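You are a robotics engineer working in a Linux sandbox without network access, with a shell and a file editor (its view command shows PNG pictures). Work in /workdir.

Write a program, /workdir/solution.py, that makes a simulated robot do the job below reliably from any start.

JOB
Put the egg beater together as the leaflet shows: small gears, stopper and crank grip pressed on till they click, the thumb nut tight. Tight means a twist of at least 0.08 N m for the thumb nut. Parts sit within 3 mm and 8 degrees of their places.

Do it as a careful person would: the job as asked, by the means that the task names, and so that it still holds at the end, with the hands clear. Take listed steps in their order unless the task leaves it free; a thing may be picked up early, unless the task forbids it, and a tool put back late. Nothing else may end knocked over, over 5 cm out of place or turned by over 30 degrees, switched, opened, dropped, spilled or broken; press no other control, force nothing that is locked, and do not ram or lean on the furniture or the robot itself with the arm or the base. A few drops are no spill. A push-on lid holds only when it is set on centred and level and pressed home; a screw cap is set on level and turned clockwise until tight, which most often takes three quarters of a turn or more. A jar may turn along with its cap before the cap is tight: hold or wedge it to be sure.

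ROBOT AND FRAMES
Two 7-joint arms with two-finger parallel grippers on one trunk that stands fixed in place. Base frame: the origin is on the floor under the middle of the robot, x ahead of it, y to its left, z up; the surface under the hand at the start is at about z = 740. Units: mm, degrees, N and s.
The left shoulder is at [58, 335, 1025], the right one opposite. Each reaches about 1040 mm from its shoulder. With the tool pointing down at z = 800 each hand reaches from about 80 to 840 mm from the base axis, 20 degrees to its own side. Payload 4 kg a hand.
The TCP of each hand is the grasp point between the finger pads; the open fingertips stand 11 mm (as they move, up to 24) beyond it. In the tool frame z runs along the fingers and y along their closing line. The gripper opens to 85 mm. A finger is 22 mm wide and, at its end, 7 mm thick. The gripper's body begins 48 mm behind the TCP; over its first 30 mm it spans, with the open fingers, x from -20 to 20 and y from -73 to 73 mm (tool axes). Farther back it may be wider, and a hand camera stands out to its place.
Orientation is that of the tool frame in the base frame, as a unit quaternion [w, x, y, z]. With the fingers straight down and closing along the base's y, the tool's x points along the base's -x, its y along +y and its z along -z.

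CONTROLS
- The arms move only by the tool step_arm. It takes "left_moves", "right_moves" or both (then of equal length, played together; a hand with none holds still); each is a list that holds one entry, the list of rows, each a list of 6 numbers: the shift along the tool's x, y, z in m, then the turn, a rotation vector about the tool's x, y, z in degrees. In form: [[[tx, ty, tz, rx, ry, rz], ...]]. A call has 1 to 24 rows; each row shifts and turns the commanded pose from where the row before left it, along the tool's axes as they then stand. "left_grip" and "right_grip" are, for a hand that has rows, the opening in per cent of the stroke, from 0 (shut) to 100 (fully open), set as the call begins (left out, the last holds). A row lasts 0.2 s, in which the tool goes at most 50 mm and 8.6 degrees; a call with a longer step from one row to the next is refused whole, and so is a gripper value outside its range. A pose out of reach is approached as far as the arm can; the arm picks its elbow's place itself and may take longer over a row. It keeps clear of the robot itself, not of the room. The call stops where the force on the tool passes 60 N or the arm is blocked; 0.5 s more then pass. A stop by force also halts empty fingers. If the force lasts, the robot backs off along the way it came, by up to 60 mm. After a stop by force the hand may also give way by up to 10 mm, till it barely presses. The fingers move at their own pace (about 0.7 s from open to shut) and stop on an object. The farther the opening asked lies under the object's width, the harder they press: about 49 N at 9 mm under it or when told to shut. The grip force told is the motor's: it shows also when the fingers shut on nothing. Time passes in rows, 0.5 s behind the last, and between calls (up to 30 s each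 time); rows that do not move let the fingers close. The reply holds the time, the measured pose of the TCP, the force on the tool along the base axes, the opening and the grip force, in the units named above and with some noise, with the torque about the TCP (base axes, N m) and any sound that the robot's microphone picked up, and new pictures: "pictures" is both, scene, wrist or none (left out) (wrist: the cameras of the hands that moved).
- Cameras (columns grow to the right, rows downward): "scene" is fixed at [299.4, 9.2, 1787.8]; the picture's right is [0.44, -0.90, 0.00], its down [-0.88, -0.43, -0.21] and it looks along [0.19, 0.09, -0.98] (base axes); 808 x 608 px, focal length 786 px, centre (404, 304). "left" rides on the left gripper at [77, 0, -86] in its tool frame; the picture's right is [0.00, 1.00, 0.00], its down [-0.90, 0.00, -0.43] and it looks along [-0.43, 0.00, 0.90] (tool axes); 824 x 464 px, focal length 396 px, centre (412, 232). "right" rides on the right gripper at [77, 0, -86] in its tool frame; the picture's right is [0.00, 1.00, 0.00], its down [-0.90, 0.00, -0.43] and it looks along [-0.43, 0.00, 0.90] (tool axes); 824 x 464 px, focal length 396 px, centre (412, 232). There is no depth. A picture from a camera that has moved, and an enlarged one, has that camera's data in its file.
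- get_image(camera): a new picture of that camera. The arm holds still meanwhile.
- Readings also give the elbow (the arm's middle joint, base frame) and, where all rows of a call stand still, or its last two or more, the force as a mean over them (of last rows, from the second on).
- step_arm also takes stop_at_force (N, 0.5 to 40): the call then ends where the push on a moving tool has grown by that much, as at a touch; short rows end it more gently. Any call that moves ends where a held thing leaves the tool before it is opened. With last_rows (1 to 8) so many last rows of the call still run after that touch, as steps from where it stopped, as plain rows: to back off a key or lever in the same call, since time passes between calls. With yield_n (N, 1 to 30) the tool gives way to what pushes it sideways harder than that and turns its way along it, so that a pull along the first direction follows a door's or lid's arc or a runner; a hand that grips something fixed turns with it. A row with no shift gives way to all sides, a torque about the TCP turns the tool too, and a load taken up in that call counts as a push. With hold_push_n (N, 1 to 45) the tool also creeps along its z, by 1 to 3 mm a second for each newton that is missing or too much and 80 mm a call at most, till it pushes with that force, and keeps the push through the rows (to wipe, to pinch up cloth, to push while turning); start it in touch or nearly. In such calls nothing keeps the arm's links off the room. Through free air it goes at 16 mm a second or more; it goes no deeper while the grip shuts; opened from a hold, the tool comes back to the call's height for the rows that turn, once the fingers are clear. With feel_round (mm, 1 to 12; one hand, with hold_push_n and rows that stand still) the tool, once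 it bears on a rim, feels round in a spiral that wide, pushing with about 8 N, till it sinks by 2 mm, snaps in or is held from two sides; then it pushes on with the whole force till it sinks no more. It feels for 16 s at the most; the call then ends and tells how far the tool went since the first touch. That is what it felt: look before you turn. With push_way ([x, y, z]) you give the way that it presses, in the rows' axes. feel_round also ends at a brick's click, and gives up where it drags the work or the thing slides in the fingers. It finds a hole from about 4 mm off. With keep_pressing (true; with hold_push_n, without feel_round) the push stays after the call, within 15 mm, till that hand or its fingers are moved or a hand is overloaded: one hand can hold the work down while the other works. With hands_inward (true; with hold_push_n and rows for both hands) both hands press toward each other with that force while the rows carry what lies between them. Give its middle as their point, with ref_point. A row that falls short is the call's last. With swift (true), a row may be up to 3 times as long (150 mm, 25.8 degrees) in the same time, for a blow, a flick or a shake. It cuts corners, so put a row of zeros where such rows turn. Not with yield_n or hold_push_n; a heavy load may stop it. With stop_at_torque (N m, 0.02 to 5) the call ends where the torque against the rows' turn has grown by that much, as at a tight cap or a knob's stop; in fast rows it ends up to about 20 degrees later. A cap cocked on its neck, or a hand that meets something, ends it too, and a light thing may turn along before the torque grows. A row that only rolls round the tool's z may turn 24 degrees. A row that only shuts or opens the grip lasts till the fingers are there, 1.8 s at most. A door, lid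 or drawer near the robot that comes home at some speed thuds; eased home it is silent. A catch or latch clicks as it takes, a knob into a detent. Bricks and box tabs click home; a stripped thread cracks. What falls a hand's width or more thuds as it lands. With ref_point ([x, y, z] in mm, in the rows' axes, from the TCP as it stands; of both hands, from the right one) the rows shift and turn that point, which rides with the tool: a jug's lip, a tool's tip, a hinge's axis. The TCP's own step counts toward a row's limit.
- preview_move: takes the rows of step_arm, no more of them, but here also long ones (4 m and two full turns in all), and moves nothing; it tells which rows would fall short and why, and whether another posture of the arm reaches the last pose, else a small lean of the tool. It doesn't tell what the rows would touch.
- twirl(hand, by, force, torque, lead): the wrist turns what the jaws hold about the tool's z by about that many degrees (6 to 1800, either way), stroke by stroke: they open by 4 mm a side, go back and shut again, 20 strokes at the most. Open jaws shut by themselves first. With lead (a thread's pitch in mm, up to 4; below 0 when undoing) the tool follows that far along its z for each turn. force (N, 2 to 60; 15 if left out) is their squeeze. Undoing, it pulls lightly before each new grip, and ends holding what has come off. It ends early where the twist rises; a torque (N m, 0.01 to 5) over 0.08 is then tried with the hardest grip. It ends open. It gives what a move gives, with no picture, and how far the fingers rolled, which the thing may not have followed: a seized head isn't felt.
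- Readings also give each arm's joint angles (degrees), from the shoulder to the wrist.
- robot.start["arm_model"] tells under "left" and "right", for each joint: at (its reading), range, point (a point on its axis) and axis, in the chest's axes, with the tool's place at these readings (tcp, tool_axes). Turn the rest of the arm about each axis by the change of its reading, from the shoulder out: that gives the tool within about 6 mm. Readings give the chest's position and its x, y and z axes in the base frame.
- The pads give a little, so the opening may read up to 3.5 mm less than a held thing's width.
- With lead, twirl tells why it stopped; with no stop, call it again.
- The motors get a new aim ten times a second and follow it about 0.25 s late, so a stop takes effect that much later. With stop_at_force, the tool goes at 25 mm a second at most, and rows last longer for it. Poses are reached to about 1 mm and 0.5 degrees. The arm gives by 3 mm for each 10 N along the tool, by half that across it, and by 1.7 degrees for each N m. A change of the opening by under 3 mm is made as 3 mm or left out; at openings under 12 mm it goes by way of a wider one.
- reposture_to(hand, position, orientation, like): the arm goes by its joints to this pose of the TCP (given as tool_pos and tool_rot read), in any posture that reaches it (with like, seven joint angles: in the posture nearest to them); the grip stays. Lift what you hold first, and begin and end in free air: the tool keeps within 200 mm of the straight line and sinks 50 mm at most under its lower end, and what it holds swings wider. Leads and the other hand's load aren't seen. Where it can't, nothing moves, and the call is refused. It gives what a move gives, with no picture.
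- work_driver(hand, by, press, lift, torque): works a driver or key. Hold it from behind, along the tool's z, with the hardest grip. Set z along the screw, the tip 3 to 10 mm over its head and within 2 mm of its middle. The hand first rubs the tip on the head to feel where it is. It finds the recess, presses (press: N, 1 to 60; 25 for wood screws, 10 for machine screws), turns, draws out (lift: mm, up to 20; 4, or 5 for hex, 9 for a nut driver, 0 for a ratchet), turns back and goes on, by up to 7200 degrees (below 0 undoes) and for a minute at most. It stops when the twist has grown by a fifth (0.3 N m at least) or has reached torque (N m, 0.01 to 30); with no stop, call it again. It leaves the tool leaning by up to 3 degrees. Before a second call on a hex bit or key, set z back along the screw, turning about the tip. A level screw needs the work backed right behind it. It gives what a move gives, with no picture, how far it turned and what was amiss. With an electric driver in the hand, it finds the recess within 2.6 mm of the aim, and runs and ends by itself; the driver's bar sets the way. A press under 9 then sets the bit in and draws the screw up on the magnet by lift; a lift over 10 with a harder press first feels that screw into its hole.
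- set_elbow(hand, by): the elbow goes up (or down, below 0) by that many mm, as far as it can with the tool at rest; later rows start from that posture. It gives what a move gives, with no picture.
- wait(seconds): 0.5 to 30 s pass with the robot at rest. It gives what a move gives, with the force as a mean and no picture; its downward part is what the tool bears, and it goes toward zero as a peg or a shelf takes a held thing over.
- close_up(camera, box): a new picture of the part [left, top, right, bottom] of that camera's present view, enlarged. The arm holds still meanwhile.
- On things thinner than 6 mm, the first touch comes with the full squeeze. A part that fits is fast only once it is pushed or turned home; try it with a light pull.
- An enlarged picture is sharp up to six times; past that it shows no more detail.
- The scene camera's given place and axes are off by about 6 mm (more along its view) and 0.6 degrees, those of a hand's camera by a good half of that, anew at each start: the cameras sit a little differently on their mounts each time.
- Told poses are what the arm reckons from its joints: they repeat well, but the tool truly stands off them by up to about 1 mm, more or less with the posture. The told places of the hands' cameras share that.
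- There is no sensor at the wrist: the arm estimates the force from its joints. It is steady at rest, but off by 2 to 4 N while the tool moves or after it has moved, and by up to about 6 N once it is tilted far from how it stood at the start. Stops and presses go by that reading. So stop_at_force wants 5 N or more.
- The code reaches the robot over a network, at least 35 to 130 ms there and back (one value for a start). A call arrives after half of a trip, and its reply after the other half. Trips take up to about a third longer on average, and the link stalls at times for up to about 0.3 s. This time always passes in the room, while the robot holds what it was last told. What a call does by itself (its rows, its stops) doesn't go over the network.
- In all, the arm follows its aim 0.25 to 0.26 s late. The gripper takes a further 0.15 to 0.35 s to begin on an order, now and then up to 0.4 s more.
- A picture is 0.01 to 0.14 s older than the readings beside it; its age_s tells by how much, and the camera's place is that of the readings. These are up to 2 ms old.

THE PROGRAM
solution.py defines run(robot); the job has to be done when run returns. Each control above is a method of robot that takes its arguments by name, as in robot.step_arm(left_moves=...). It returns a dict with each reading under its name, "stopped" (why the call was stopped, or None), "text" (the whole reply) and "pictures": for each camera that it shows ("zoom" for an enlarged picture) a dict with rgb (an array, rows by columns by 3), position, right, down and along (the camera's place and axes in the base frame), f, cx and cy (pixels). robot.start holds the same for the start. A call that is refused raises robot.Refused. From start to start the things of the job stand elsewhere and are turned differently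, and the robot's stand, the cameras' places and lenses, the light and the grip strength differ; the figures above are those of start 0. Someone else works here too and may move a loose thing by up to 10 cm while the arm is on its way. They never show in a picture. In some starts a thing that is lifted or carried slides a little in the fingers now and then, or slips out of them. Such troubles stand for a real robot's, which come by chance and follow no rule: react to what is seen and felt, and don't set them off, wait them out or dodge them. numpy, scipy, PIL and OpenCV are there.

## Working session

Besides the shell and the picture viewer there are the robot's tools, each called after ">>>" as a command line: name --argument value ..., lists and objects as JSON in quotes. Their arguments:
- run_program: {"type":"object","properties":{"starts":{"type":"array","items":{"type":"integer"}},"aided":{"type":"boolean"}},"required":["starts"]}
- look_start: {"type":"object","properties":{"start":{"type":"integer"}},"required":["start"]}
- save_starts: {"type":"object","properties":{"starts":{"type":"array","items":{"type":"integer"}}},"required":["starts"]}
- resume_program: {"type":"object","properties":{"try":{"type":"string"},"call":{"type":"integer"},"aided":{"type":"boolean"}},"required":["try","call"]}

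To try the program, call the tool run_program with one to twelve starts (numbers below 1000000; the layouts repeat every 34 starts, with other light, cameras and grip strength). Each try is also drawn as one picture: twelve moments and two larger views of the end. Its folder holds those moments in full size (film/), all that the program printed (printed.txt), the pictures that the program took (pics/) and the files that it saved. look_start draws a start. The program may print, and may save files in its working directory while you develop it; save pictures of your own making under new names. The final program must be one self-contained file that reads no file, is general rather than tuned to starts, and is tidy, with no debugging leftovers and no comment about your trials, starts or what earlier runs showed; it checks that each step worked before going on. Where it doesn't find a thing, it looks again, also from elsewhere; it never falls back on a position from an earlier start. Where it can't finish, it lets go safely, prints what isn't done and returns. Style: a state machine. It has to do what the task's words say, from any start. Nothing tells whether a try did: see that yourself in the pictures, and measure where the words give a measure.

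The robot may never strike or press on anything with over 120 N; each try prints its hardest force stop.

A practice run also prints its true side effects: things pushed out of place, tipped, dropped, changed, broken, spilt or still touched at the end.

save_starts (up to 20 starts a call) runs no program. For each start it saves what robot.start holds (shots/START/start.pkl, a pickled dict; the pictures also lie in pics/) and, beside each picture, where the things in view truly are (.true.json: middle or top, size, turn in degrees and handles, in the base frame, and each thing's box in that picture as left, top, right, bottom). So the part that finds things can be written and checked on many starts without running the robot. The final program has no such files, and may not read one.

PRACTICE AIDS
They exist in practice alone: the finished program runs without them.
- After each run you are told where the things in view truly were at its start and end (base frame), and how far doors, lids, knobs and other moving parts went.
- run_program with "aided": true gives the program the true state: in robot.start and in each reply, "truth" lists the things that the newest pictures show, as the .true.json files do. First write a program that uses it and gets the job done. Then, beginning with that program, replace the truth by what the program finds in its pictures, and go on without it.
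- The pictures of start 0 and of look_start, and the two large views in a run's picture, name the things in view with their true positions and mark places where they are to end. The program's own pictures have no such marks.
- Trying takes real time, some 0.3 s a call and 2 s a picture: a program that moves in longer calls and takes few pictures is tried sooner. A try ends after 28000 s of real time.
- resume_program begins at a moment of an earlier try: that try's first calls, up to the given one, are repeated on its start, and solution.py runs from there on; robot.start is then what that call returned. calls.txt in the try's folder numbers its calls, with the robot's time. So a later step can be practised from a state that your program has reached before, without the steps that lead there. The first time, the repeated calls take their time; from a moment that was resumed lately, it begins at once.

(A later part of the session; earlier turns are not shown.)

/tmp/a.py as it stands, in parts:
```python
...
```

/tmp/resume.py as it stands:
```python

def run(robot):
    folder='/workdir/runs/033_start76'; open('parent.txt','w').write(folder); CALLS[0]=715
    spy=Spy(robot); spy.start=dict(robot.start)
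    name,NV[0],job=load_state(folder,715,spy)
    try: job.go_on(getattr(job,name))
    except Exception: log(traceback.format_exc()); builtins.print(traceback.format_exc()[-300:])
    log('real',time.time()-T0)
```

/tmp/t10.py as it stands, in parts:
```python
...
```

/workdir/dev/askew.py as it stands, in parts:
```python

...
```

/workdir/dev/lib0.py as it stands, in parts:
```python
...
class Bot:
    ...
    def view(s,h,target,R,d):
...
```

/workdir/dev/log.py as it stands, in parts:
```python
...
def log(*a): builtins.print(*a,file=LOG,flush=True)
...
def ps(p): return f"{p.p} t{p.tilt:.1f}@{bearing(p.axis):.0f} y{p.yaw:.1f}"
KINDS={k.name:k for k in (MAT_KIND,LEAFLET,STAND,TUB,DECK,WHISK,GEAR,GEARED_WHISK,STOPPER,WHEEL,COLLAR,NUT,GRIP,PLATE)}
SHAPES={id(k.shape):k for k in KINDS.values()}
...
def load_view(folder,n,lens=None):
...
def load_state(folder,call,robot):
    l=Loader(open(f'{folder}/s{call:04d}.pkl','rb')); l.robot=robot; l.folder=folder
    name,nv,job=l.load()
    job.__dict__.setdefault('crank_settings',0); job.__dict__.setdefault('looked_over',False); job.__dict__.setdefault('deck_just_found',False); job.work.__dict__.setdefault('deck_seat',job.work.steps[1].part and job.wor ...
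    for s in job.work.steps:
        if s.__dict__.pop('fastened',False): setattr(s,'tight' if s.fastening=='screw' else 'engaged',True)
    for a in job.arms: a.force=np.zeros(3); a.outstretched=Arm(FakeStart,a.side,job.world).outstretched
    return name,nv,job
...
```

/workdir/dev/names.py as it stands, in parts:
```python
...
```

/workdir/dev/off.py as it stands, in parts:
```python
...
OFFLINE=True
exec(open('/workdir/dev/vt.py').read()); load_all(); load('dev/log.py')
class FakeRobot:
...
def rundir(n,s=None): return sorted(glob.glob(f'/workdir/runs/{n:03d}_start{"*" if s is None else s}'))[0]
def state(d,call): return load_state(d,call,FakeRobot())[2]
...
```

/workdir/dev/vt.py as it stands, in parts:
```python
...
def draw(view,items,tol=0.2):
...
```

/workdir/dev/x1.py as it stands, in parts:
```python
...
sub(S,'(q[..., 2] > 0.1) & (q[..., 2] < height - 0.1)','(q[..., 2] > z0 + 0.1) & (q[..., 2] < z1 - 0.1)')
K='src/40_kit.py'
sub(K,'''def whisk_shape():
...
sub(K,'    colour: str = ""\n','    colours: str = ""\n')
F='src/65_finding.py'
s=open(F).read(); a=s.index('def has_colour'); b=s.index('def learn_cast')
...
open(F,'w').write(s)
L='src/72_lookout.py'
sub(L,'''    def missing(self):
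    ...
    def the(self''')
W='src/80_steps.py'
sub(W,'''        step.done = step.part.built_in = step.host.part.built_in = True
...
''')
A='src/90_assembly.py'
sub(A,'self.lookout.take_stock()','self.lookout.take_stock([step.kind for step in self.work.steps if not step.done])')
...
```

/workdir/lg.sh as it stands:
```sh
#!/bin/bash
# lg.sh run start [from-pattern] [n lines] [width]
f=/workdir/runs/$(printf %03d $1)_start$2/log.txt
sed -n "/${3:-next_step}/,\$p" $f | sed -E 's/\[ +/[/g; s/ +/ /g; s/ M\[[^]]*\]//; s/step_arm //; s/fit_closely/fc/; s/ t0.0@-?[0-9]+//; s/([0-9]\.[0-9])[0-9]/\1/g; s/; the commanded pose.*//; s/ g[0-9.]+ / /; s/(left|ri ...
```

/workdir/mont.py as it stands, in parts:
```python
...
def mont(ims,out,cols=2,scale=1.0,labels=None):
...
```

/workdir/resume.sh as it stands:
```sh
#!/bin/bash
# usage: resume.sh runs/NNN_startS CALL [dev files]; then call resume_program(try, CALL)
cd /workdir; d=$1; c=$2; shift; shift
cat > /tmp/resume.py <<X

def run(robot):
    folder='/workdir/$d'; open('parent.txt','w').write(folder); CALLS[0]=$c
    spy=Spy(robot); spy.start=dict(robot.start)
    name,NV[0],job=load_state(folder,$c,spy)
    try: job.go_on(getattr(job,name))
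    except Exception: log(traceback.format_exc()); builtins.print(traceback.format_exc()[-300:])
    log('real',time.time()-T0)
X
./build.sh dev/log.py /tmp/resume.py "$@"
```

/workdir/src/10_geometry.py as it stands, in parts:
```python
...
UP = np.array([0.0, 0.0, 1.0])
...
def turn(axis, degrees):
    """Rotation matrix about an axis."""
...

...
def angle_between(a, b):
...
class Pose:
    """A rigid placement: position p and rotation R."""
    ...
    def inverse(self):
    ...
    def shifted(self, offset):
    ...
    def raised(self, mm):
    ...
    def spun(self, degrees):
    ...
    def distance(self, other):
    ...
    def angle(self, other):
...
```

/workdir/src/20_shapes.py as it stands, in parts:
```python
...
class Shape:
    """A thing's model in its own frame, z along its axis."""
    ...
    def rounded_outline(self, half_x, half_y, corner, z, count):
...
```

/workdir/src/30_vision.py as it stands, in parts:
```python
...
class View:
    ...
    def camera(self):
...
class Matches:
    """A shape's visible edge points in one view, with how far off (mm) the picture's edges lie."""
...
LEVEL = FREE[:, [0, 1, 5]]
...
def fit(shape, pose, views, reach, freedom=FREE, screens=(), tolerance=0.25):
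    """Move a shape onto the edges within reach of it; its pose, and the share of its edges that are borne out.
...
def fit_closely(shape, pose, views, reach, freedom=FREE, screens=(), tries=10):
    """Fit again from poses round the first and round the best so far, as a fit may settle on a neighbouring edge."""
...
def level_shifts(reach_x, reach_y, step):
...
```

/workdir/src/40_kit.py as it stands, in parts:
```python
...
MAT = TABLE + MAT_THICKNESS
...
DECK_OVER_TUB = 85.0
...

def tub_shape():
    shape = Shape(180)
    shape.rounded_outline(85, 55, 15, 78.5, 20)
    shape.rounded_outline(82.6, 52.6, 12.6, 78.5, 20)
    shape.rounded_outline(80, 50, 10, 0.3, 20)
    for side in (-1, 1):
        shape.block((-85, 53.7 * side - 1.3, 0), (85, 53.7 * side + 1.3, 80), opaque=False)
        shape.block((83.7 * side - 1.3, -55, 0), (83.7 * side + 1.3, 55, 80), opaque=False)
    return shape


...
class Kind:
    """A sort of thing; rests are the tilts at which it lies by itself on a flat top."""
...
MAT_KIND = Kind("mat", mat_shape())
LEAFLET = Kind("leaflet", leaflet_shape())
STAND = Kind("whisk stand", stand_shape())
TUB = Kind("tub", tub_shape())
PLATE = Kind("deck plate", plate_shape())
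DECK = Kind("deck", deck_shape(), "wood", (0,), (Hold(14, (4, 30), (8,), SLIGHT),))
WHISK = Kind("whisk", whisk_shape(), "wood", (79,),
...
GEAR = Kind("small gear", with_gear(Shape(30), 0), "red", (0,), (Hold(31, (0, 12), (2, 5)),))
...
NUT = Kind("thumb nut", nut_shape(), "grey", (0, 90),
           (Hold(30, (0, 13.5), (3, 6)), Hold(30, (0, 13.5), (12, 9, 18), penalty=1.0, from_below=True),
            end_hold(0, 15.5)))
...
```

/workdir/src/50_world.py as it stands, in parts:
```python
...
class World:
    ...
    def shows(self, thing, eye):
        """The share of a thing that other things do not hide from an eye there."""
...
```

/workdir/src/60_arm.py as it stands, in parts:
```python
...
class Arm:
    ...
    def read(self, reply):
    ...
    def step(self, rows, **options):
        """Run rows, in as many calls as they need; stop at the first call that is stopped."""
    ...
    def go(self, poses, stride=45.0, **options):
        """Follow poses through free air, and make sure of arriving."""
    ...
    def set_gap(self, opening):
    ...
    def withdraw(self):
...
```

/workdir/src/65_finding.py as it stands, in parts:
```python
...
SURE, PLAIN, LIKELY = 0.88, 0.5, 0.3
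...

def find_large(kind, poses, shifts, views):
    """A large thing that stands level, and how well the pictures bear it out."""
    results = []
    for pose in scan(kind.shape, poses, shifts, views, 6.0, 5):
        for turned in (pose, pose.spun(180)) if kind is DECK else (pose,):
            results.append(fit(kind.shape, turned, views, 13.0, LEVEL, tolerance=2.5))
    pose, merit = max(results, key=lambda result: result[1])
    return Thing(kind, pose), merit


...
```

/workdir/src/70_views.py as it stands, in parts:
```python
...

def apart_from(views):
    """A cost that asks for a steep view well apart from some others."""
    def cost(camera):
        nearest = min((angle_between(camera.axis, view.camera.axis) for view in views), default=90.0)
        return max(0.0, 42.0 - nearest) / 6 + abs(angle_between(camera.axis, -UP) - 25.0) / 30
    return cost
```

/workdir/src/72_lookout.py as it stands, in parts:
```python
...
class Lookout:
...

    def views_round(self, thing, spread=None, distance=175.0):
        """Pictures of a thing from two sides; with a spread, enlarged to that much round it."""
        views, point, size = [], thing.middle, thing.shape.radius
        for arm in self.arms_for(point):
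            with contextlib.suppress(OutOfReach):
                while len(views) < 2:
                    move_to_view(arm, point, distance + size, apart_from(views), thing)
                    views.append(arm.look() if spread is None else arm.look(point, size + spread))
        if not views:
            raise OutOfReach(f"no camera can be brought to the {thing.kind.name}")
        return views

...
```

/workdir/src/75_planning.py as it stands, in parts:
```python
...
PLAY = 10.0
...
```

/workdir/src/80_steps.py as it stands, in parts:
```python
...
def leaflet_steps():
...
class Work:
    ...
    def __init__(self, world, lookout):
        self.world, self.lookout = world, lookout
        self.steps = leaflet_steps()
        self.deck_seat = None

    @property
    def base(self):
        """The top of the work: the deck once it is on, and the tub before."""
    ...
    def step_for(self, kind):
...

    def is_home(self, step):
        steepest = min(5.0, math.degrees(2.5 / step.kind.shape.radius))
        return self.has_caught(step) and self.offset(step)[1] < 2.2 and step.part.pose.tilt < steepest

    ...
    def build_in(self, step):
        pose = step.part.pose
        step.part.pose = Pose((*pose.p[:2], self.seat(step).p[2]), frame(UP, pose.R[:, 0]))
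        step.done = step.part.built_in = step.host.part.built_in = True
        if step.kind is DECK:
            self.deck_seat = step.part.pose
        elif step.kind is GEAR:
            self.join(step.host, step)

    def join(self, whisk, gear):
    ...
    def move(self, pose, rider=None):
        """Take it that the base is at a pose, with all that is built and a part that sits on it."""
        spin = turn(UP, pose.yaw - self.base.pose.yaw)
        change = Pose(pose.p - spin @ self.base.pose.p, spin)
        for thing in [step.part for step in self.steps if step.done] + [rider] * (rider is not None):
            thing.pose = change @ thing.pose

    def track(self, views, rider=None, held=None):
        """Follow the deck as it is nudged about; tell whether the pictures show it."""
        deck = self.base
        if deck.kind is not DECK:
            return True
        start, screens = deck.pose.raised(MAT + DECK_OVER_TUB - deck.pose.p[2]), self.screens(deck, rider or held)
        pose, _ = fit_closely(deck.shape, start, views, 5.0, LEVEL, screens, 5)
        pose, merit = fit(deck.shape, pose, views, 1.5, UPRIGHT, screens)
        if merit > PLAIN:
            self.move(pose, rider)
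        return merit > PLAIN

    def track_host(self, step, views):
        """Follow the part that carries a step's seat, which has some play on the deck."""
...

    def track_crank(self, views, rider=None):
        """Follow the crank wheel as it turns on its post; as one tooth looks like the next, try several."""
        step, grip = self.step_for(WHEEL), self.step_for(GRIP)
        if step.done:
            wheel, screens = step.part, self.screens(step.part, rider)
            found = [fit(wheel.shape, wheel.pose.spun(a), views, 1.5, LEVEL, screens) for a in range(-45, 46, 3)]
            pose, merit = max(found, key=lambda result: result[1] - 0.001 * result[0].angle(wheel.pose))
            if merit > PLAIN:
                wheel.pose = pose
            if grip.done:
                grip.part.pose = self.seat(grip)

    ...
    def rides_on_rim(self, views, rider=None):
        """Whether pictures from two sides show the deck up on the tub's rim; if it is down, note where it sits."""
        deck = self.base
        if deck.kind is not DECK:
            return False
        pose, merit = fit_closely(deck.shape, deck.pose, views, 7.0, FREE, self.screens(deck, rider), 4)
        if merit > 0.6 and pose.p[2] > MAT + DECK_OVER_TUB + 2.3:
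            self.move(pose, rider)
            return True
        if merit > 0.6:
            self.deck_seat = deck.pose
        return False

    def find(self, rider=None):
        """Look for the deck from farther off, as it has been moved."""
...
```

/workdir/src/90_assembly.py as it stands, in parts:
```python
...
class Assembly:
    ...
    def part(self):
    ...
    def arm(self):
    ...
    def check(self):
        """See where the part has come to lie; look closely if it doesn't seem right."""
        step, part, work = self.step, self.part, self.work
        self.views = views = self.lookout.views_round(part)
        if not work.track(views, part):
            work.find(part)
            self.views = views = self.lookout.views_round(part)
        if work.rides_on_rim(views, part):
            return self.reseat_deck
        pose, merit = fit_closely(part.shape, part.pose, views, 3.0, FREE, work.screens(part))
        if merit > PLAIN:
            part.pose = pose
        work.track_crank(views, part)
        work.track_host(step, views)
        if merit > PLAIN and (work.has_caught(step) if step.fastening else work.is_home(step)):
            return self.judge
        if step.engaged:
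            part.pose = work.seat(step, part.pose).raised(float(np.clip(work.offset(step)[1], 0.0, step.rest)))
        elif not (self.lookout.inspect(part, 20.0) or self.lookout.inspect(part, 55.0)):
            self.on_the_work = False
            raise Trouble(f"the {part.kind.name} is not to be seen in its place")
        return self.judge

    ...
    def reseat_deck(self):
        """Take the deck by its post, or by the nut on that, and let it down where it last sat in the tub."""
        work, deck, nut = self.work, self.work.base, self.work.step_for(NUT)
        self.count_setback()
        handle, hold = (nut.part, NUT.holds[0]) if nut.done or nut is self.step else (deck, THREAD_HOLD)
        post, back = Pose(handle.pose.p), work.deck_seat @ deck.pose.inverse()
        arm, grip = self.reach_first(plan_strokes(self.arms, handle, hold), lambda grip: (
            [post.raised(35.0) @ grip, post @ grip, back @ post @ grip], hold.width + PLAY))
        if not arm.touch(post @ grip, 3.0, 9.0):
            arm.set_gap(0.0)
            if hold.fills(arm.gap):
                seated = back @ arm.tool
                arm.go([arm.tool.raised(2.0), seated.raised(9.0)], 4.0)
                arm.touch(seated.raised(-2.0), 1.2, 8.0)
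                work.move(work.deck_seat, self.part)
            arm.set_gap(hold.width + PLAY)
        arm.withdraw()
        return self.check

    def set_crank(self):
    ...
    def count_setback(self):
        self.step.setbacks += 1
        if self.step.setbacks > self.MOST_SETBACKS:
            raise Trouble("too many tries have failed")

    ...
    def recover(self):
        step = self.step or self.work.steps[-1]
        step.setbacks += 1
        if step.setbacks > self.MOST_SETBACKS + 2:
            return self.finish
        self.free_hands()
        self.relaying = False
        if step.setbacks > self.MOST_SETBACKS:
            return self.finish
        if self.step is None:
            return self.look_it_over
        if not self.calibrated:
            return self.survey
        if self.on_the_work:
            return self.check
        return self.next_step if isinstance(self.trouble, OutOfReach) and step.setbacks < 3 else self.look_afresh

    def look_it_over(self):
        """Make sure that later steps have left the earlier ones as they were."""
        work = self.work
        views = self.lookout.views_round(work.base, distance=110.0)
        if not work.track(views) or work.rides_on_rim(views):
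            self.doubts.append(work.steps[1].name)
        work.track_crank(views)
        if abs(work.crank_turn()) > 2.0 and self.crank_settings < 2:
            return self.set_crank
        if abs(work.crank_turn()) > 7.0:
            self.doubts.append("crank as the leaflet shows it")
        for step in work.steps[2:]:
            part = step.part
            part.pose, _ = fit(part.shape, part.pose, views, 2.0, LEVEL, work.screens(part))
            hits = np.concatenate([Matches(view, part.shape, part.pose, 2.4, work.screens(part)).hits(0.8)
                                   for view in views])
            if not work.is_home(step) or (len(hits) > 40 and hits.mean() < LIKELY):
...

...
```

```bash
cd /workdir; cat > /tmp/e1.py <<'X'
import sys; sys.path.insert(0,'dev'); from sub import sub
sub('src/70_views.py','''def apart_from(views):
    """A cost that asks for a steep view well apart from some others."""
    def cost(camera):
        nearest = min((angle_between(camera.axis, view.camera.axis) for view in views), default=90.0)
        return max(0.0, 42.0 - nearest) / 6 + abs(angle_between(camera.axis, -UP) - 25.0) / 30
    return cost
''','''def apart_from(views, low):
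    """A cost that asks for a steep view, or else a low one, well apart from some others."""
    def cost(camera):
        nearest = min((angle_between(camera.axis, view.camera.axis) for view in views), default=90.0)
        slant = angle_between(camera.axis, -UP)
        return max(0.0, 42.0 - nearest) / 6 + (abs(slant - 45.0) / 5 if low else abs(slant - 25.0) / 30)
    return cost
''')
sub('src/72_lookout.py','def views_round(self, thing, spread=None, distance=175.0):','def views_round(self, thing, spread=None, distance=175.0, low=False):')
sub('src/72_lookout.py','apart_from(views), thing)','apart_from(views, low), thing)')
sub('src/65_finding.py','''def find_large(kind, poses, shifts, views):''','''def find_large(kind, poses, shifts, views, screens=()):''')
sub('src/65_finding.py','''fit(kind.shape, turned, views, 13.0, LEVEL, tolerance=2.5))''','''fit(kind.shape, turned, views, 13.0, LEVEL, screens, 2.5))''')
sub('src/80_steps.py','''    def track_crank(self''','''    def track_tub(self, deck):
        """Look in under the deck for the tub, which may have been moved while the deck was on its way."""
        tub, screens = self.step_for(TUB).part, [(deck.shape, deck.pose)]
        views = self.lookout.views_round(tub, low=True)
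        pose, merit = fit_closely(tub.shape, tub.pose, views, 5.0, LEVEL, screens)
        if merit < 0.7:
            poses = [tub.pose.spun(a) for a in range(-60, 61, 4)]
            found, _ = find_large(TUB, poses, level_shifts(110, 110, 5), views, screens)
            other, better = fit_closely(tub.shape, found.pose, views, 3.0, LEVEL, screens)
            if better > merit + 0.1:
                pose, merit = other, better
        if merit > PLAIN:
            tub.pose = pose

    def track_crank(self''')
sub('src/90_assembly.py','''        work.track_crank(views, part)
        work.track_host(step, views)
''','''        if step.kind is DECK:
            work.track_tub(part)
        work.track_crank(views, part)
        work.track_host(step, views)
''')
sub('src/90_assembly.py','''                arm.go([arm.tool.raised(2.0), seated.raised(9.0)], 4.0)''','''                arm.go([arm.tool.raised(7.0), seated.raised(12.0)], 4.0)''')
X
python3 /tmp/e1.py; cat > /tmp/stop.py <<'X'
STOP_AFTER='deck'
X
./resume.sh runs/033_start76 124 /tmp/stop.py
```

```text
2858 solution.py
```

>>> resume_program --try "033_start76" --call 124 --aided true

```text
start 76: the program ran to its end; ended at 226 s after 12 calls; force stops 0; side effects: none; picture: runs/039_start76/film.png
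truly, at the start (base frame, mm): beater tub middle [606.0, 165.0, 788.0], turned 164.0 degrees; gear deck middle [601.0, 375.0, 774.0], turned 8.0 degrees; whisk head middle [428.0, -55.0, 767.0], turned 43.0 degrees; whisk head middle [465.0, -179.0, 767.0], turned 66.0 degrees; crank wheel middle [392.0, 311.0, 764.0], turned -18.0 degrees; steel collar middle [473.0, 167.0, 751.0], turned -115.0 degrees; small gear middle [352.0, -228.0, 754.0], turned -36.0 degrees; small gear middle [624.0, 35.0, 754.0], turned -126.0 degrees; thumb nut middle [665.0, -16.0, 756.0], turned -85.0 degrees; crank grip middle [575.0, -69.0, 758.0], turned 175.0 degrees; filler stopper middle [541.0, -128.0, 757.0], turned 81.0 degrees; whisk stand middle [609.0, -187.0, 782.0], turned -90.0 degrees; egg beater board middle [509.0, 48.0, 744.0], turned -90.0 degrees; egg beater leaflet middle [840.0, -117.0, 873.0], turned -90.0 degrees; red napkin middle [556.0, -522.0, 756.0], its own corners [[517.0, -550.0, 741.0], [461.0, -485.0, 741.0], [537.0, -426.0, 750.0], [666.0, -612.0, 741.0]], 27% lying open
truly, at the end (base frame, mm): beater tub middle [606.0, 165.0, 788.0], turned 164.0 degrees; gear deck middle [606.0, 165.0, 848.0], turned 164.0 degrees; whisk head middle [428.0, -55.0, 767.0], turned 43.0 degrees; whisk head middle [465.0, -179.0, 767.0], turned 66.0 degrees; crank wheel middle [392.0, 311.0, 764.0], turned -18.0 degrees; steel collar middle [473.0, 167.0, 751.0], turned -115.0 degrees; small gear middle [352.0, -228.0, 754.0], turned -36.0 degrees; small gear middle [624.0, 35.0, 754.0], turned -126.0 degrees; thumb nut middle [665.0, -16.0, 756.0], turned -85.0 degrees; crank grip middle [575.0, -69.0, 758.0], turned 175.0 degrees; filler stopper middle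 [541.0, -128.0, 757.0], turned 81.0 degrees; egg beater board middle [509.0, 48.0, 744.0], turned -90.0 degrees; red napkin middle [556.0, -522.0, 756.0], its own corners [[517.0, -550.0, 741.0], [461.0, -485.0, 741.0], [537.0, -426.0, 750.0], [666.0, -612.0, 741.0]], 27% lying open; egg bread half middle [380.0, -715.0, 748.0], turned -86.0 degrees; egg bread half middle [468.0, -715.0, 748.0], turned -93.0 degrees; cooker dome middle [765.0, 615.0, 795.0], turned -90.0 degrees
```

```bash
cd /workdir; cat runs/039_start76/log.txt | cut -c1-200; cat > /tmp/t11.py <<'X'
exec(open('/workdir/dev/off.py').read())
d=rundir(int(sys.argv[1]))
txt=open(d+'/log.txt').read()
m=re.findall(r'== judge @(\d+) t\d+ deck',txt)
job=state(d,int(m[-1])); tub=job.work.steps[0].part; deck=job.part
ns=re.findall(r'fit_closely tub v(\d+),(\d+)',txt)[-1]
V=[load_view(d,int(n)) for n in ns]; sc=[(deck.shape,deck.pose)]
pose,merit=fit_closely(tub.shape,tub.pose,V,4.0,LEVEL,sc,4)
n=sum(len(Matches(v,tub.shape,pose,1.0,sc).points) for v in V)
wrong=[fit_closely(tub.shape,tub.pose.shifted(tub.pose.R@o),V,5.0,LEVEL,sc) for o in ((10,0,0),(-10,0,0),(0,10,0),(0,-10,0),(25,0,0),(0,-25,0))]
print(n,round(merit,2),[(round(w[1],2),round(w[0].distance(pose),1)) for w in wrong])
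mont([draw(v,[(tub.shape,pose)],0.6) for v in V],f'/workdir/v/a.png',2,1.0,[v.n for v in V])
X
python3 /tmp/t11.py 39
```

```text
== check @124 t132 deck on the tub 
   fit_closely deck v32,33 f6 [605.53 164.63 833.7 ] t0.1@122 y164.4 d[-0.03 -0.43  1.28] a0.2 ok 0.88
   fit_closely tub v34,35 f3 [605.55 165.21 748.  ] t0.0@0 y164.8 d[0.21 0.03 0.  ] a0.4 ok 0.45
   find_large tub 0.52 [605.64 165.13 748.  ] t0.0@0 y164.9
   fit_closely tub v34,35 f3 [605.55 165.21 748.  ] t0.0@0 y164.8 d[-0.1   0.07  0.  ] a0.0 ok 0.45
== judge @136 t146 deck on the tub offset [0.58 0.7 ] tilt 0.1 engaged False tight False
== review @136 t146 deck on the tub 
== next_step @136 t146 deck on the tub 
real 145.56700992584229
192 0.45 [(0.45, 0.2), (0.37, 6.2), (0.42, 1.9), (0.34, 7.4), (0.17, 24.0), (0.3, 17.1)]
```

View /workdir/v/a.png

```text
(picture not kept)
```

```bash
cd /workdir; cat > /tmp/e2.py <<'X'
import sys; sys.path.insert(0,'dev'); from sub import sub
sub('src/40_kit.py','''def tub_shape():
    shape = Shape(180)
    shape.rounded_outline(85, 55, 15, 78.5, 20)
    shape.rounded_outline(82.6, 52.6, 12.6, 78.5, 20)
    shape.rounded_outline(80, 50, 10, 0.3, 20)
''','''def tub_shape(covered=False):
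    """Of a tub that the deck covers only the foot shows."""
    shape = Shape(180)
    if not covered:
        shape.rounded_outline(85, 55, 15, 78.5, 20)
        shape.rounded_outline(82.6, 52.6, 12.6, 78.5, 20)
    shape.rounded_outline(80, 50, 10, 0.3, 20)
''')
sub('src/40_kit.py','''TUB = Kind("tub", tub_shape())
''','''TUB = Kind("tub", tub_shape())
COVERED_TUB = Kind("covered tub", tub_shape(covered=True))
''')
sub('dev/log.py','(MAT_KIND,LEAFLET,STAND,TUB,DECK','(MAT_KIND,LEAFLET,STAND,TUB,COVERED_TUB,DECK')
X
python3 /tmp/e2.py; cat > /tmp/t11.py <<'X'
exec(open('/workdir/dev/off.py').read())
d=rundir(int(sys.argv[1]))
txt=open(d+'/log.txt').read()
m=re.findall(r'== judge @(\d+) t\d+ deck',txt)
job=state(d,int(m[-1])); tub=job.work.steps[0].part; deck=job.part
ns=re.findall(r'fit_closely (?:covered )?tub v(\d+),(\d+)',txt)[-1]
V=[load_view(d,int(n)) for n in ns]; sc=[(deck.shape,deck.pose)]; S=COVERED_TUB.shape
pose,merit=fit_closely(S,tub.pose,V,4.0,LEVEL,sc,4)
n=sum(len(Matches(v,S,pose,1.0,sc).points) for v in V)
print(n,round(merit,2),ps(pose))
for o in ((5,0,0),(0,5,0),(10,0,0),(-10,0,0),(0,10,0),(0,-10,0),(25,0,0),(0,-25,0),(60,40,0),(-50,-70,0)):
    p0=tub.pose.shifted(tub.pose.R@o)
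    w=fit_closely(S,p0,V,5.0,LEVEL,sc)
    t=time.time(); f,m=find_large(COVERED_TUB,[p0.spun(a) for a in range(-60,61,4)],level_shifts(110,110,5),V,sc)
    w2=fit_closely(S,f.pose,V,3.0,LEVEL,sc)
    print(o,round(w[1],2),round(w[0].distance(pose),1),'|',round(m,2),round(w2[1],2),round(w2[0].distance(pose),1),round(time.time()-t,1))
X
python3 /tmp/t11.py 39
```

```text
192 0.46 [605.4  165.25 748.  ] t0.0@0 y164.8
(5, 0, 0) 0.45 0.2 | 0.53 0.35 68.5 0.6
(0, 5, 0) 0.33 6.5 | 0.5 0.35 68.5 0.5
(10, 0, 0) 0.45 0.2 | 0.5 0.35 68.5 0.5
(-10, 0, 0) 0.45 0.1 | 0.5 0.35 68.5 0.5
(0, 10, 0) 0.33 6.7 | 0.5 0.35 68.5 0.5
(0, -10, 0) 0.33 6.3 | 0.5 0.35 68.5 0.5
(25, 0, 0) 0.25 23.7 | 0.5 0.35 68.5 0.5
(0, -25, 0) 0.23 26.8 | 0.52 0.45 0.2 0.5
(60, 40, 0) 0.22 75.1 | 0.63 0.5 150.6 0.5
(-50, -70, 0) 0.22 78.4 | 0.53 0.35 68.5 0.5
```

```bash
cd /workdir; cat src/20_shapes.py
```

```text
# ---------------------------------------------------------------------------
# Shapes: the edges that a camera sees of a thing, and the solid that hides them
# ---------------------------------------------------------------------------

def rectangle(half_x, half_y):
    return np.array([(half_x, half_y), (-half_x, half_y), (-half_x, -half_y), (half_x, -half_y)])


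def ring(radius, z, count):
    a = (np.arange(count) + 0.5) * 2 * np.pi / count
    return np.column_stack([radius * np.cos(a), radius * np.sin(a), np.full(count, z)])


def box_skin(low, high, spacing):
    """Points all over a box's faces."""
    ticks = [np.linspace(a, b, 1 + math.ceil((b - a) / spacing)) for a, b in zip(low, high)]
    grid = np.stack(np.meshgrid(*ticks), axis=-1).reshape(-1, 3)
    return grid[np.any((grid == low) | (grid == high), axis=1)]


def excess_distance(*excesses):
    """The distance from a solid, given how far points lie beyond it in some directions that are square."""
    outside = np.sqrt(sum(np.maximum(excess, 0.0) ** 2 for excess in excesses))
    return outside + np.minimum(functools.reduce(np.maximum, excesses), 0.0)


def off_axis(q, at=(0.0, 0.0)):
    """How far points are from an upright axis."""
    return np.sqrt((q[..., 0] - at[0]) ** 2 + (q[..., 1] - at[1]) ** 2)


class Shape:
    """A thing's model in its own frame, z along its axis."""

    SIGHT_STEPS = np.concatenate([[0.8, 1.5], np.arange(2.5, 30, 1.5), np.arange(30, 90, 3.0)])

    def __init__(self, spin_period=0.0):
        self.spin_period = spin_period
        self.points = np.zeros((0, 3))
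        self.tangents = np.zeros((0, 3))
        self.cones = []
        self.solids = []
        self.hollows = []
        self.boxes = []
        self.drums = []
        self.pieces = []

    def add_edges(self, points, tangents):
        self.points = np.vstack([self.points, points])
        self.tangents = np.vstack([self.tangents, unit(tangents)])

    def circle(self, radius, z, at=(0.0, 0.0), count=40):
        spokes = ring(1.0, 0.0, count)
        self.add_edges(radius * spokes + (*at, z), np.cross(UP, spokes))

    def line(self, a, b, count):
        a, b = np.array(a, float), np.array(b, float)
        share = (np.arange(count)[:, None] + 0.5) / count
        self.add_edges(a + share * (b - a), np.tile(b - a, (count, 1)))

    def outline(self, corners, z, count):
        for a, b in zip(corners, np.roll(corners, -1, axis=0)):
            self.line((*a, z), (*b, z), count)

    def rounded_outline(self, half_x, half_y, corner, z, count):
        for side in (1, -1):
            self.line((corner - half_x, side * half_y, z), (half_x - corner, side * half_y, z), count)
            self.line((side * half_x, corner - half_y, z), (side * half_x, half_y - corner, z), count)
        spokes = ring(1.0, 0.0, 16)
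        middles = np.sign(spokes) * (half_x - corner, half_y - corner, 0.0) + UP * z
        self.add_edges(middles + corner * spokes, np.cross(UP, spokes))

    def bulk(self, profile, at=(0.0, 0.0)):
        """Room that is taken up round an axis, from (radius, z) pairs in rising z."""
        for (r0, z0), (r1, z1) in zip(profile, profile[1:]):
            if z1 > z0:
                self.drums.append((*at, max(r0, r1), z0, z1))
                self.pieces.append(np.vstack([ring(r0, z0, 16), ring(r1, z1, 16)]) + (*at, 0.0))

    def lathe(self, profile, at=(0.0, 0.0), count=40, rims=None, flank=5):
        """A turned solid from (radius, z) pairs in rising z; rims picks the pairs that show as edges."""
        profile = np.array(profile, float)
        for radius, z in profile if rims is None else profile[list(rims)]:
            self.circle(radius, z, at, count)
        for (r0, z0), (r1, z1) in zip(profile, profile[1:]):
            if z1 - z0 > 2.6:
                self.cones += [(*at, r0 + s * (r1 - r0), z0 + s * (z1 - z0), (r1 - r0) / (z1 - z0))
                               for s in (np.arange(flank) + 0.5) / flank]
        self.bulk(profile, at)
        heights = profile[:, 1] + 1e-6 * np.arange(len(profile))
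        self.solids.append(lambda q: off_axis(q, at) < np.interp(q[..., 2], heights, profile[:, 0], 0.0, 0.0) - 0.1)

    def block(self, low, high, opaque=True):
        low, high = np.array(low, float), np.array(high, float)
        self.boxes.append((low, high))
        self.pieces.append(box_skin(low, high, 25.0))
        if opaque:
            middle, half = (low + high) / 2, (high - low) / 2 - 0.1
            self.solids.append(lambda q: functools.reduce(
                np.logical_and, (np.abs(q[..., k] - middle[k]) < half[k] for k in range(3))))

    def bore(self, radius, z0, z1, at=(0.0, 0.0), count=24, mouths=(0, 1)):
        for mouth in mouths:
            self.circle(radius, (z0, z1)[mouth], at, count)
        self.hollows.append(lambda q: (off_axis(q, at) < radius + 0.1)
                            & (q[..., 2] > z0 - 0.2) & (q[..., 2] < z1 + 0.2))

    def cog(self, teeth, root, tip, root_width, tip_width, z0, z1):
        """A spur gear with a tooth along x."""
        half = np.array([math.asin(root_width / 2 / root), math.asin(tip_width / 2 / tip)])
        angles = np.array([-half[0], -half[1], half[1], half[0]])
        radii = np.array([root, tip, tip, root])
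        pitch = 2 * np.pi / teeth
        corners = np.array([(r * math.cos(a + k * pitch), r * math.sin(a + k * pitch))
                            for k in range(teeth) for a, r in zip(angles, radii)])
        self.outline(corners, z1, 1)
        self.outline(corners, z0, 1)
        for corner in np.vstack([corners[1::4], corners[2::4]]):
            self.line((*corner, z0), (*corner, z1), 1)
        self.bulk([(tip, z0), (tip, z1)])

        def solid(q):
            a = (np.arctan2(q[..., 1], q[..., 0]) + pitch / 2) % pitch - pitch / 2
            return (off_axis(q) < np.interp(a, angles, radii) - 0.2) & (q[..., 2] > z0 + 0.1) & (q[..., 2] < z1 - 0.1)
        self.solids.append(solid)

    def hull(self):
        """Points all over the outside."""
        return np.unique(np.vstack(self.pieces), axis=0)

    def core(self):
        """Points well inside the solid, where a picture shows its colour."""
        ticks = np.linspace(self.hull.min(axis=0), self.hull.max(axis=0), 23).T
        grid = np.stack(np.meshgrid(*ticks), axis=-1).reshape(-1, 3)
        probes = 1.5 * np.vstack([np.eye(3), -np.eye(3)])
        inside = grid[self.contains(grid[:, None] + probes).all(axis=1)]
        return inside[::max(1, len(inside) // 150)]

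    def middle(self):
        return (self.hull.min(axis=0) + self.hull.max(axis=0)) / 2

    def radius(self):
        return float(np.linalg.norm(self.hull - self.middle, axis=1).max())

    def misfit(self, a, b):
        """How far apart two placements of the shape are (mm), and by how much they are turned (degrees)."""
        turned = angle_between(a.axis, b.axis)
        if self.spin_period:
            turned = max(turned, abs(wrap(bearing((a.R.T @ b.R)[:, 0]), self.spin_period)))
        return float(np.linalg.norm(a.apply(self.middle) - b.apply(self.middle))), turned

    def alike(self, a, b, slack):
        apart, turned = self.misfit(a, b)
        return apart < slack and math.radians(turned) * self.radius < slack

    def contains(self, q):
        inside = np.zeros(q.shape[:-1], bool)
        for solid in self.solids:
            inside |= solid(q)
        for hollow in self.hollows:
            inside &= ~hollow(q)
        return inside

    def distance(self, q):
        """How far points are from the room that the thing takes up; below 0 inside it."""
        nearest, (x, y, z) = np.full(q.shape[:-1], np.inf), np.moveaxis(q, -1, 0).copy()
        for low, high in self.boxes:
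            excesses = (np.maximum(a - v, v - b) for a, b, v in zip(low, high, (x, y, z)))
            nearest = np.minimum(nearest, excess_distance(*excesses))
        for x0, y0, radius, z0, z1 in self.drums:
            aside = np.sqrt((x - x0) ** 2 + (y - y0) ** 2) - radius
            nearest = np.minimum(nearest, excess_distance(aside, np.maximum(z0 - z, z - z1)))
        return nearest

    def hides(self, points, eye):
        """Whether the solid is in the way from each point to an eye."""
        rays = unit(eye - points)
        hidden = np.linalg.norm(np.cross(self.middle - points, rays), axis=1) < self.radius
        trails = points[hidden].T[:, None] + self.SIGHT_STEPS[:, None] * rays[hidden].T[:, None]
        hidden[hidden] = self.contains(np.moveaxis(trails, 0, -1)).any(axis=0)
        return hidden

    def edges(self, eye):
        """Creases and the limbs of round flanks for an eye there, and which of them exist."""
        if not self.cones:
            return self.points, self.tangents, np.ones(len(self.points), bool)
        x, y, radius, z, slope = np.tile(np.array(self.cones), (2, 1)).T
        side = np.repeat([1.0, -1.0], len(self.cones))
        cosine = (radius + slope * (eye[2] - z)) / np.maximum(np.hypot(eye[0] - x, eye[1] - y), 1e-6)
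        a = np.arctan2(eye[1] - y, eye[0] - x) + side * np.arccos(np.clip(cosine, -1, 1))
        limbs = np.column_stack([x + radius * np.cos(a), y + radius * np.sin(a), z])
        along = unit(np.column_stack([slope * np.cos(a), slope * np.sin(a), np.ones(len(a))]))
        return (np.vstack([self.points, limbs]), np.vstack([self.tangents, along]),
                np.concatenate([np.ones(len(self.points), bool), np.abs(cosine) < 0.9]))

    def contour(self, eye, count=None):
        """The edge points that an eye there sees, and their directions; with a count, of a sample of that size."""
        points, tangents, exist = self.edges(eye)
        picked = np.flatnonzero(exist)
        if count is not None and len(picked) > count:
            picked = picked[(np.arange(count) * len(picked) / count).astype(int)]
        picked = picked[~self.hides(points[picked], eye)]
        return points[picked], tangents[picked]
```

```bash
cd /workdir; cat > /tmp/e3.py <<'X'
import sys; sys.path.insert(0,'dev'); from sub import sub
sub('src/40_kit.py','''def tub_shape(covered=False):
    """Of a tub that the deck covers only the foot shows."""
    shape = Shape(180)
    if not covered:
        shape.rounded_outline(85, 55, 15, 78.5, 20)
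        shape.rounded_outline(82.6, 52.6, 12.6, 78.5, 20)
    shape.rounded_outline(80, 50, 10, 0.3, 20)
''','''def tub_shape():
    shape = Shape(180)
    shape.rounded_outline(85, 55, 15, 78.5, 20)
    shape.rounded_outline(82.6, 52.6, 12.6, 78.5, 20)
    shape.rounded_outline(80, 50, 10, 0.3, 20)
''')
sub('src/40_kit.py','''COVERED_TUB = Kind("covered tub", tub_shape(covered=True))
''','')
sub('dev/log.py','(MAT_KIND,LEAFLET,STAND,TUB,COVERED_TUB,DECK','(MAT_KIND,LEAFLET,STAND,TUB,DECK')
sub('src/20_shapes.py','np.arange(30, 90, 3.0)])','np.arange(30, 90, 3.0), np.arange(90, 150, 4.5)])')
X
python3 /tmp/e3.py; sed -i 's/COVERED_TUB/TUB/g' /tmp/t11.py; python3 /tmp/t11.py 39; (python3 /tmp/t10.py 0 > /tmp/o0 &  python3 /tmp/t10.py 1 > /tmp/o1; wait; cat /tmp/o0 /tmp/o1)
```

```text
107 0.77 [605.57 165.2  748.  ] t0.0@0 y164.8
(5, 0, 0) 0.77 0.0 | 0.88 0.77 0.0 0.7
(0, 5, 0) 0.67 1.5 | 0.88 0.77 0.0 0.7
(10, 0, 0) 0.78 0.1 | 0.88 0.77 0.0 0.7
(-10, 0, 0) 0.78 0.1 | 0.88 0.77 0.0 0.7
(0, 10, 0) 0.71 1.2 | 0.88 0.77 0.0 0.7
(0, -10, 0) 0.78 0.1 | 0.88 0.77 0.0 0.7
(25, 0, 0) 0.21 20.0 | 0.88 0.77 0.0 0.7
(0, -25, 0) 0.37 17.0 | 0.88 0.77 0.0 0.7
(60, 40, 0) 0.2 75.0 | 0.89 0.77 0.0 0.7
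(-50, -70, 0) 0.12 90.1 | 0.88 0.77 0.0 0.7
/029_start1 82 0.84 [-0.8 -1.7] [0.41, 0.56, 0.8, 0.16, 0.24]
029_start18 88 0.76 [ 3.  -2.6] [0.54, 0.39, 0.53, 0.19, 0.21]
029_start25 83 0.86 [-0.7  2.3] [0.65, 0.54, 0.71, 0.25, 0.2]
029_start30 88 0.89 [0.3 0. ] [0.44, 0.42, 0.59, 0.22, 0.2]
/029_start6 81 0.88 [0.1 0.2] [0.5, 0.73, 0.53, 0.24, 0.23]
030_start12 87 0.87 [1.2 0.1] [0.83, 0.45, 0.18, 0.29]
030_start14 103 0.79 [-1.2 -2.5] [0.49, 0.56, 0.65, 0.19, 0.21]
030_start20 88 0.85 [-0.7 -1.5] [0.43, 0.5, 0.82, 0.82, 0.28, 0.43]
030_start22 48 0.81 [-1.9 -0.2] [0.39, 0.38, 0.84, 0.86, 0.17, 0.27]
030_start27 56 0.73 [-3.8 -0.3] [0.34, 0.71, 0.72, 0.21, 0.23]
33_start100 62 0.89 [-0.5 -0.6] [0.69, 0.65, 0.38, 0.27, 0.26]
033_start71 83 0.86 [0.2 0.4] [0.47, 0.61, 0.65, 0.26, 0.25]
033_start76 57 0.74 [-1.1 -0.4] [0.41, 0.66, 0.75, 0.66, 0.11, 0.11]
033_start79 46 0.87 [ 0.  -0.4] [0.36, 0.66, 0.9, 0.85, 0.08, 0.46]
033_start91 84 0.81 [1. 1.] [0.38, 0.51, 0.62, 0.2, 0.23]
029_start15 82 0.78 [-1.  1.] [0.43, 0.45, 0.78, 0.18, 0.29]
/029_start2 99 0.61 [-0.6  0.5] [0.46, 0.59, 0.49, 0.22, 0.14]
029_start28 49 0.88 [-3.1 -0.1] [0.7, 0.88, 0.17, 0.2]
029_start45 49 0.8 [-3.2  0.5] [0.85, 0.85, 0.07, 0.43]
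/029_start7 85 0.66 [0.7 0.2] [0.83, 0.38, 0.22, 0.25]
030_start13 83 0.84 [2.6 0. ] [0.42, 0.55, 0.21, 0.22]
030_start19 87 0.83 [1.4 0.4] [0.51, 0.54, 0.28, 0.28]
030_start21 108 0.8 [ 1.1 -0.2] [0.79, 0.72, 0.37, 0.2]
030_start24 84 0.83 [-1.4 -0.8] [0.57, 0.78, 0.18, 0.17]
/030_start9 94 0.84 [-0.5  0.2] [0.8, 0.42, 0.55, 0.3, 0.22]
33_start101 85 0.85 [2.  2.5] [0.66, 0.48, 0.69, 0.21, 0.29]
033_start72 51 0.84 [-1.3 -0.2] [0.48, 0.44, 0.85, 0.84, 0.15, 0.3]
033_start78 107 0.85 [ 1.6 -0.8] [0.8, 0.39, 0.57, 0.26, 0.37]
033_start89 86 0.9 [-1.5 -1.3] [0.47, 0.55, 0.69, 0.23, 0.16]
033_start97 86 0.83 [-0.2  0.2] [0.42, 0.57, 0.39, 0.19, 0.16]
```

```bash
cd /workdir; cat > /tmp/e4.py <<'X'
import sys,re; sys.path.insert(0,'dev'); from sub import sub
s=open('src/80_steps.py').read()
a=s.index('    def track_tub(self'); b=s.index('    def track_crank(self')
s=s[:a]+'''    def track_tub(self):
        """Look in under the deck for the tub, as the one may have been moved without the other."""
        tub, deck = (step.part for step in self.steps[:2])
        views, screens = self.lookout.views_round(tub, low=True), [(deck.shape, deck.pose)]
        pose, merit = fit_closely(tub.shape, tub.pose, views, 5.0, LEVEL, screens)
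        if merit < 0.6:
            poses = [tub.pose.spun(a) for a in range(-90, 90, 5)]
            found, _ = find_large(TUB, poses, level_shifts(110, 110, 5), views, screens)
            pose, merit = fit_closely(tub.shape, found.pose, views, 3.0, LEVEL, screens)
        if merit > 0.6:
            tub.pose = pose

'''+s[b:]
open('src/80_steps.py','w').write(s)
sub('src/80_steps.py','''        self.steps = leaflet_steps()
        self.deck_seat = None
''','''        self.steps = leaflet_steps()
''')
sub('src/80_steps.py','''        if step.kind is DECK:
            self.deck_seat = step.part.pose
        elif step.kind is GEAR:''','''        if step.kind is GEAR:''')
sub('src/80_steps.py','''        """Take it that the base is at a pose, with all that is built and a part that sits on it."""
        spin = turn(UP, pose.yaw - self.base.pose.yaw)
        change = Pose(pose.p - spin @ self.base.pose.p, spin)
        for thing in [step.part for step in self.steps if step.done] + [rider] * (rider is not None):
            thing.pose = change @ thing.pose
''','''        """Take it that the deck is at a pose, with the tub under it, all that is built and a part that sits on it."""
        tub, deck = (step.part for step in self.steps[:2])
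        spin = turn(UP, pose.yaw - deck.pose.yaw)
        change = Pose(pose.p - spin @ deck.pose.p, spin)
        for thing in [step.part for step in self.steps[1:] if step.done] + [rider] * (rider is not None):
            thing.pose = change @ thing.pose
        tub.pose = deck.pose.raised(MAT - deck.pose.p[2])
''')
sub('src/80_steps.py','''        """Whether pictures from two sides show the deck up on the tub's rim; if it is down, note where it sits."""''','''        """Whether pictures from two sides show the deck up on the tub's rim."""''')
sub('src/80_steps.py','''            return True
        if merit > 0.6:
            self.deck_seat = deck.pose
        return False
''','''            return True
        return False
''')
sub('src/80_steps.py','''    def is_home(self, step):
        steepest = min(5.0, math.degrees(2.5 / step.kind.shape.radius))
''','''    def deck_seat(self):
        """Where the deck belongs on the tub, the way round that it lies."""
        tub, deck = (step.part.pose for step in self.steps[:2])
        return min((tub.raised(DECK_OVER_TUB).spun(a) for a in (0, 180)), key=deck.angle)

    def covers_tub(self):
        deck, seat = self.step_for(DECK).part.pose, self.deck_seat()
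        return deck.distance(seat) < 6.0 and deck.angle(seat) < 6.0

    def is_home(self, step):
        if step.kind is DECK and not self.covers_tub():
            return False
        steepest = min(5.0, math.degrees(2.5 / step.kind.shape.radius))
''')
sub('src/90_assembly.py','work.track_tub(part)','work.track_tub()')
sub('src/90_assembly.py','''and let it down where it last sat in the tub."""
        work, deck, nut = self.work, self.work.base, self.work.step_for(NUT)
        self.count_setback()
''','''and let it down into the tub."""
        work, deck, nut = self.work, self.work.base, self.work.step_for(NUT)
        self.count_setback()
        work.track_tub()
''')
sub('src/90_assembly.py','work.deck_seat @ deck.pose.inverse()','work.deck_seat() @ deck.pose.inverse()')
sub('src/90_assembly.py','''                work.move(work.deck_seat, self.part)
            arm.set_gap(hold.width + PLAY)
        arm.withdraw()
        return self.check
''','''                work.move(work.deck_seat(), self.step and self.part)
            arm.set_gap(hold.width + PLAY)
        arm.withdraw()
        return self.check if self.step else self.look_it_over
''')
sub('src/90_assembly.py','''        self.step.setbacks += 1
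        if self.step.setbacks > self.MOST_SETBACKS:
            raise''','''        step = self.step or self.work.steps[-1]
        step.setbacks += 1
        if step.setbacks > self.MOST_SETBACKS:
            raise''')
sub('src/90_assembly.py','''        views = self.lookout.views_round(work.base, distance=110.0)
        if not work.track(views) or work.rides_on_rim(views):
            self.doubts.append(work.steps[1].name)
        work.track_crank(views)
''','''        views = self.lookout.views_round(work.base, distance=110.0)
        if not work.track(views):
            work.find()
            views = self.lookout.views_round(work.base, distance=110.0)
        if work.rides_on_rim(views):
            return self.reseat_deck
        work.track_tub()
        if not work.covers_tub():
            return self.reseat_deck
        work.track_crank(views)
''')
sub('dev/log.py',"; job.work.__dict__.setdefault('deck_seat',job.work.steps[1].part and job.work.steps[1].part.pose)","; job.work.__dict__.pop('deck_seat',None)")
X
python3 /tmp/e4.py; python3 dev/names.py; sed -n 1,108p src/10_geometry.py | sed -n 50,108p; ./lg.sh 33 76 "look_it_over" 12; grep -n "== check" runs/033_start76/log.txt
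```

```text
unused ['__matmul__']
long []
    if np.linalg.norm(y) < 1e-6:
        y = np.cross(z, (0.3, 1.0, 0.2))
    y = unit(y)
    return np.column_stack([np.cross(y, z), y, z])


class Pose:
    """A rigid placement: position p and rotation R."""

    def __init__(self, p=(0.0, 0.0, 0.0), R=None):
        self.p = np.array(p, float)
        self.R = np.eye(3) if R is None else np.array(R, float)

    def __matmul__(self, other):
        return Pose(self.p + self.R @ other.p, self.R @ other.R)

    def inverse(self):
        return Pose(-self.R.T @ self.p, self.R.T)

    def apply(self, points):
        return np.asarray(points, float) @ self.R.T + self.p

    def local(self, points):
        return (np.asarray(points, float) - self.p) @ self.R

    def shifted(self, offset):
        return Pose(self.p + offset, self.R)

    def raised(self, mm):
        return self.shifted(UP * mm)

    def nudged(self, step):
        """Shifted by step[:3] and turned about its own origin by the rotation vector step[3:]."""
        return Pose(self.p + step[:3], Rotation.from_rotvec(step[3:]).as_matrix() @ self.R)

    def spun(self, degrees):
        return Pose(self.p, self.R @ turn(UP, degrees))

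    def towards(self, other, share):
        vector = Rotation.from_matrix(other.R @ self.R.T).as_rotvec()
        return self.nudged(share * np.concatenate([other.p - self.p, vector]))

    def distance(self, other):
        return float(np.linalg.norm(other.p - self.p))

    def angle(self, other):
        return math.degrees(Rotation.from_matrix(other.R @ self.R.T).magnitude())

    @property
    def axis(self):
        return self.R[:, 2]

    @property
    def tilt(self):
        return angle_between(self.axis, UP)

    @property
    def yaw(self):
        return bearing(self.R[:, 0])
== look_it_over @721 t1909 
 fc deck v112,113 f3 [609.6 162.2 833. ] y163.4 d[0.1 -0.3 0. ] a0.0 ok 0.8
 fit deck v112,113 f4 [609.6 162.2 833.2] y163.4 d[0.0 0.0 0.2] a0.0 ok 0.8
 track_crank 3.2
== set_crank @727 t1919 
 #729 l {'g': 38.8} -> [553.2 176. 933.3] F[0.3 -0.2 -1.3] gap 32.8 
 fc deck v114 f3 [609.6 162.3 833. ] y163.3 d[-0.0 0.0 0. ] a0.1 ok 1.0
 fit deck v114 f4 [609.5 162.4 832.8] y163.3 d[-0.1 0.0 -0.1] a0.0 ok 1.0
 #731 l {'stop_at_f': 9.0} -> [553.1 176.4 896.1] F[0.7 -0.5 0.4] gap 32.8 
 #732 l {'g': 28.2} -> [553.1 176.5 896.9] F[0.9 -0.3 -0.2] gap 23.6 
 #737 l {'g': 38.8} -> [554.5 178.5 897.6] F[-0.1 0.6 -0.3] gap 32.8 
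== look_it_over @738 t1934 
51:== check @124 t596 deck on the tub 
79:== check @161 t673 first whisk in its hole 
113:== check @204 t755 second whisk in its hole 
147:== check @240 t829 first small gear pressed on 
164:== check @259 t888 first small gear pressed on 
199:== check @299 t960 second small gear pressed on 
217:== check @319 t1018 second small gear pressed on 
248:== check @355 t1076 stopper pressed in 
264:== check @374 t1124 stopper pressed in 
297:== check @410 t1192 crank wheel on the post 
327:== check @445 t1247 collar on the post 
357:== check @482 t1308 thumb nut tight 
438:== check @662 t1805 thumb nut tight 
469:== check @700 t1866 crank grip pressed on 
483:== check @715 t1901 crank grip pressed on 
```

```bash
cd /workdir; echo "ANGLE,OFF,STOP_AFTER=0,(3,14,0),None" > /tmp/a.py; ./resume.sh runs/033_start76 715 dev/askew.py /tmp/a.py
```

```text
2884 solution.py
```

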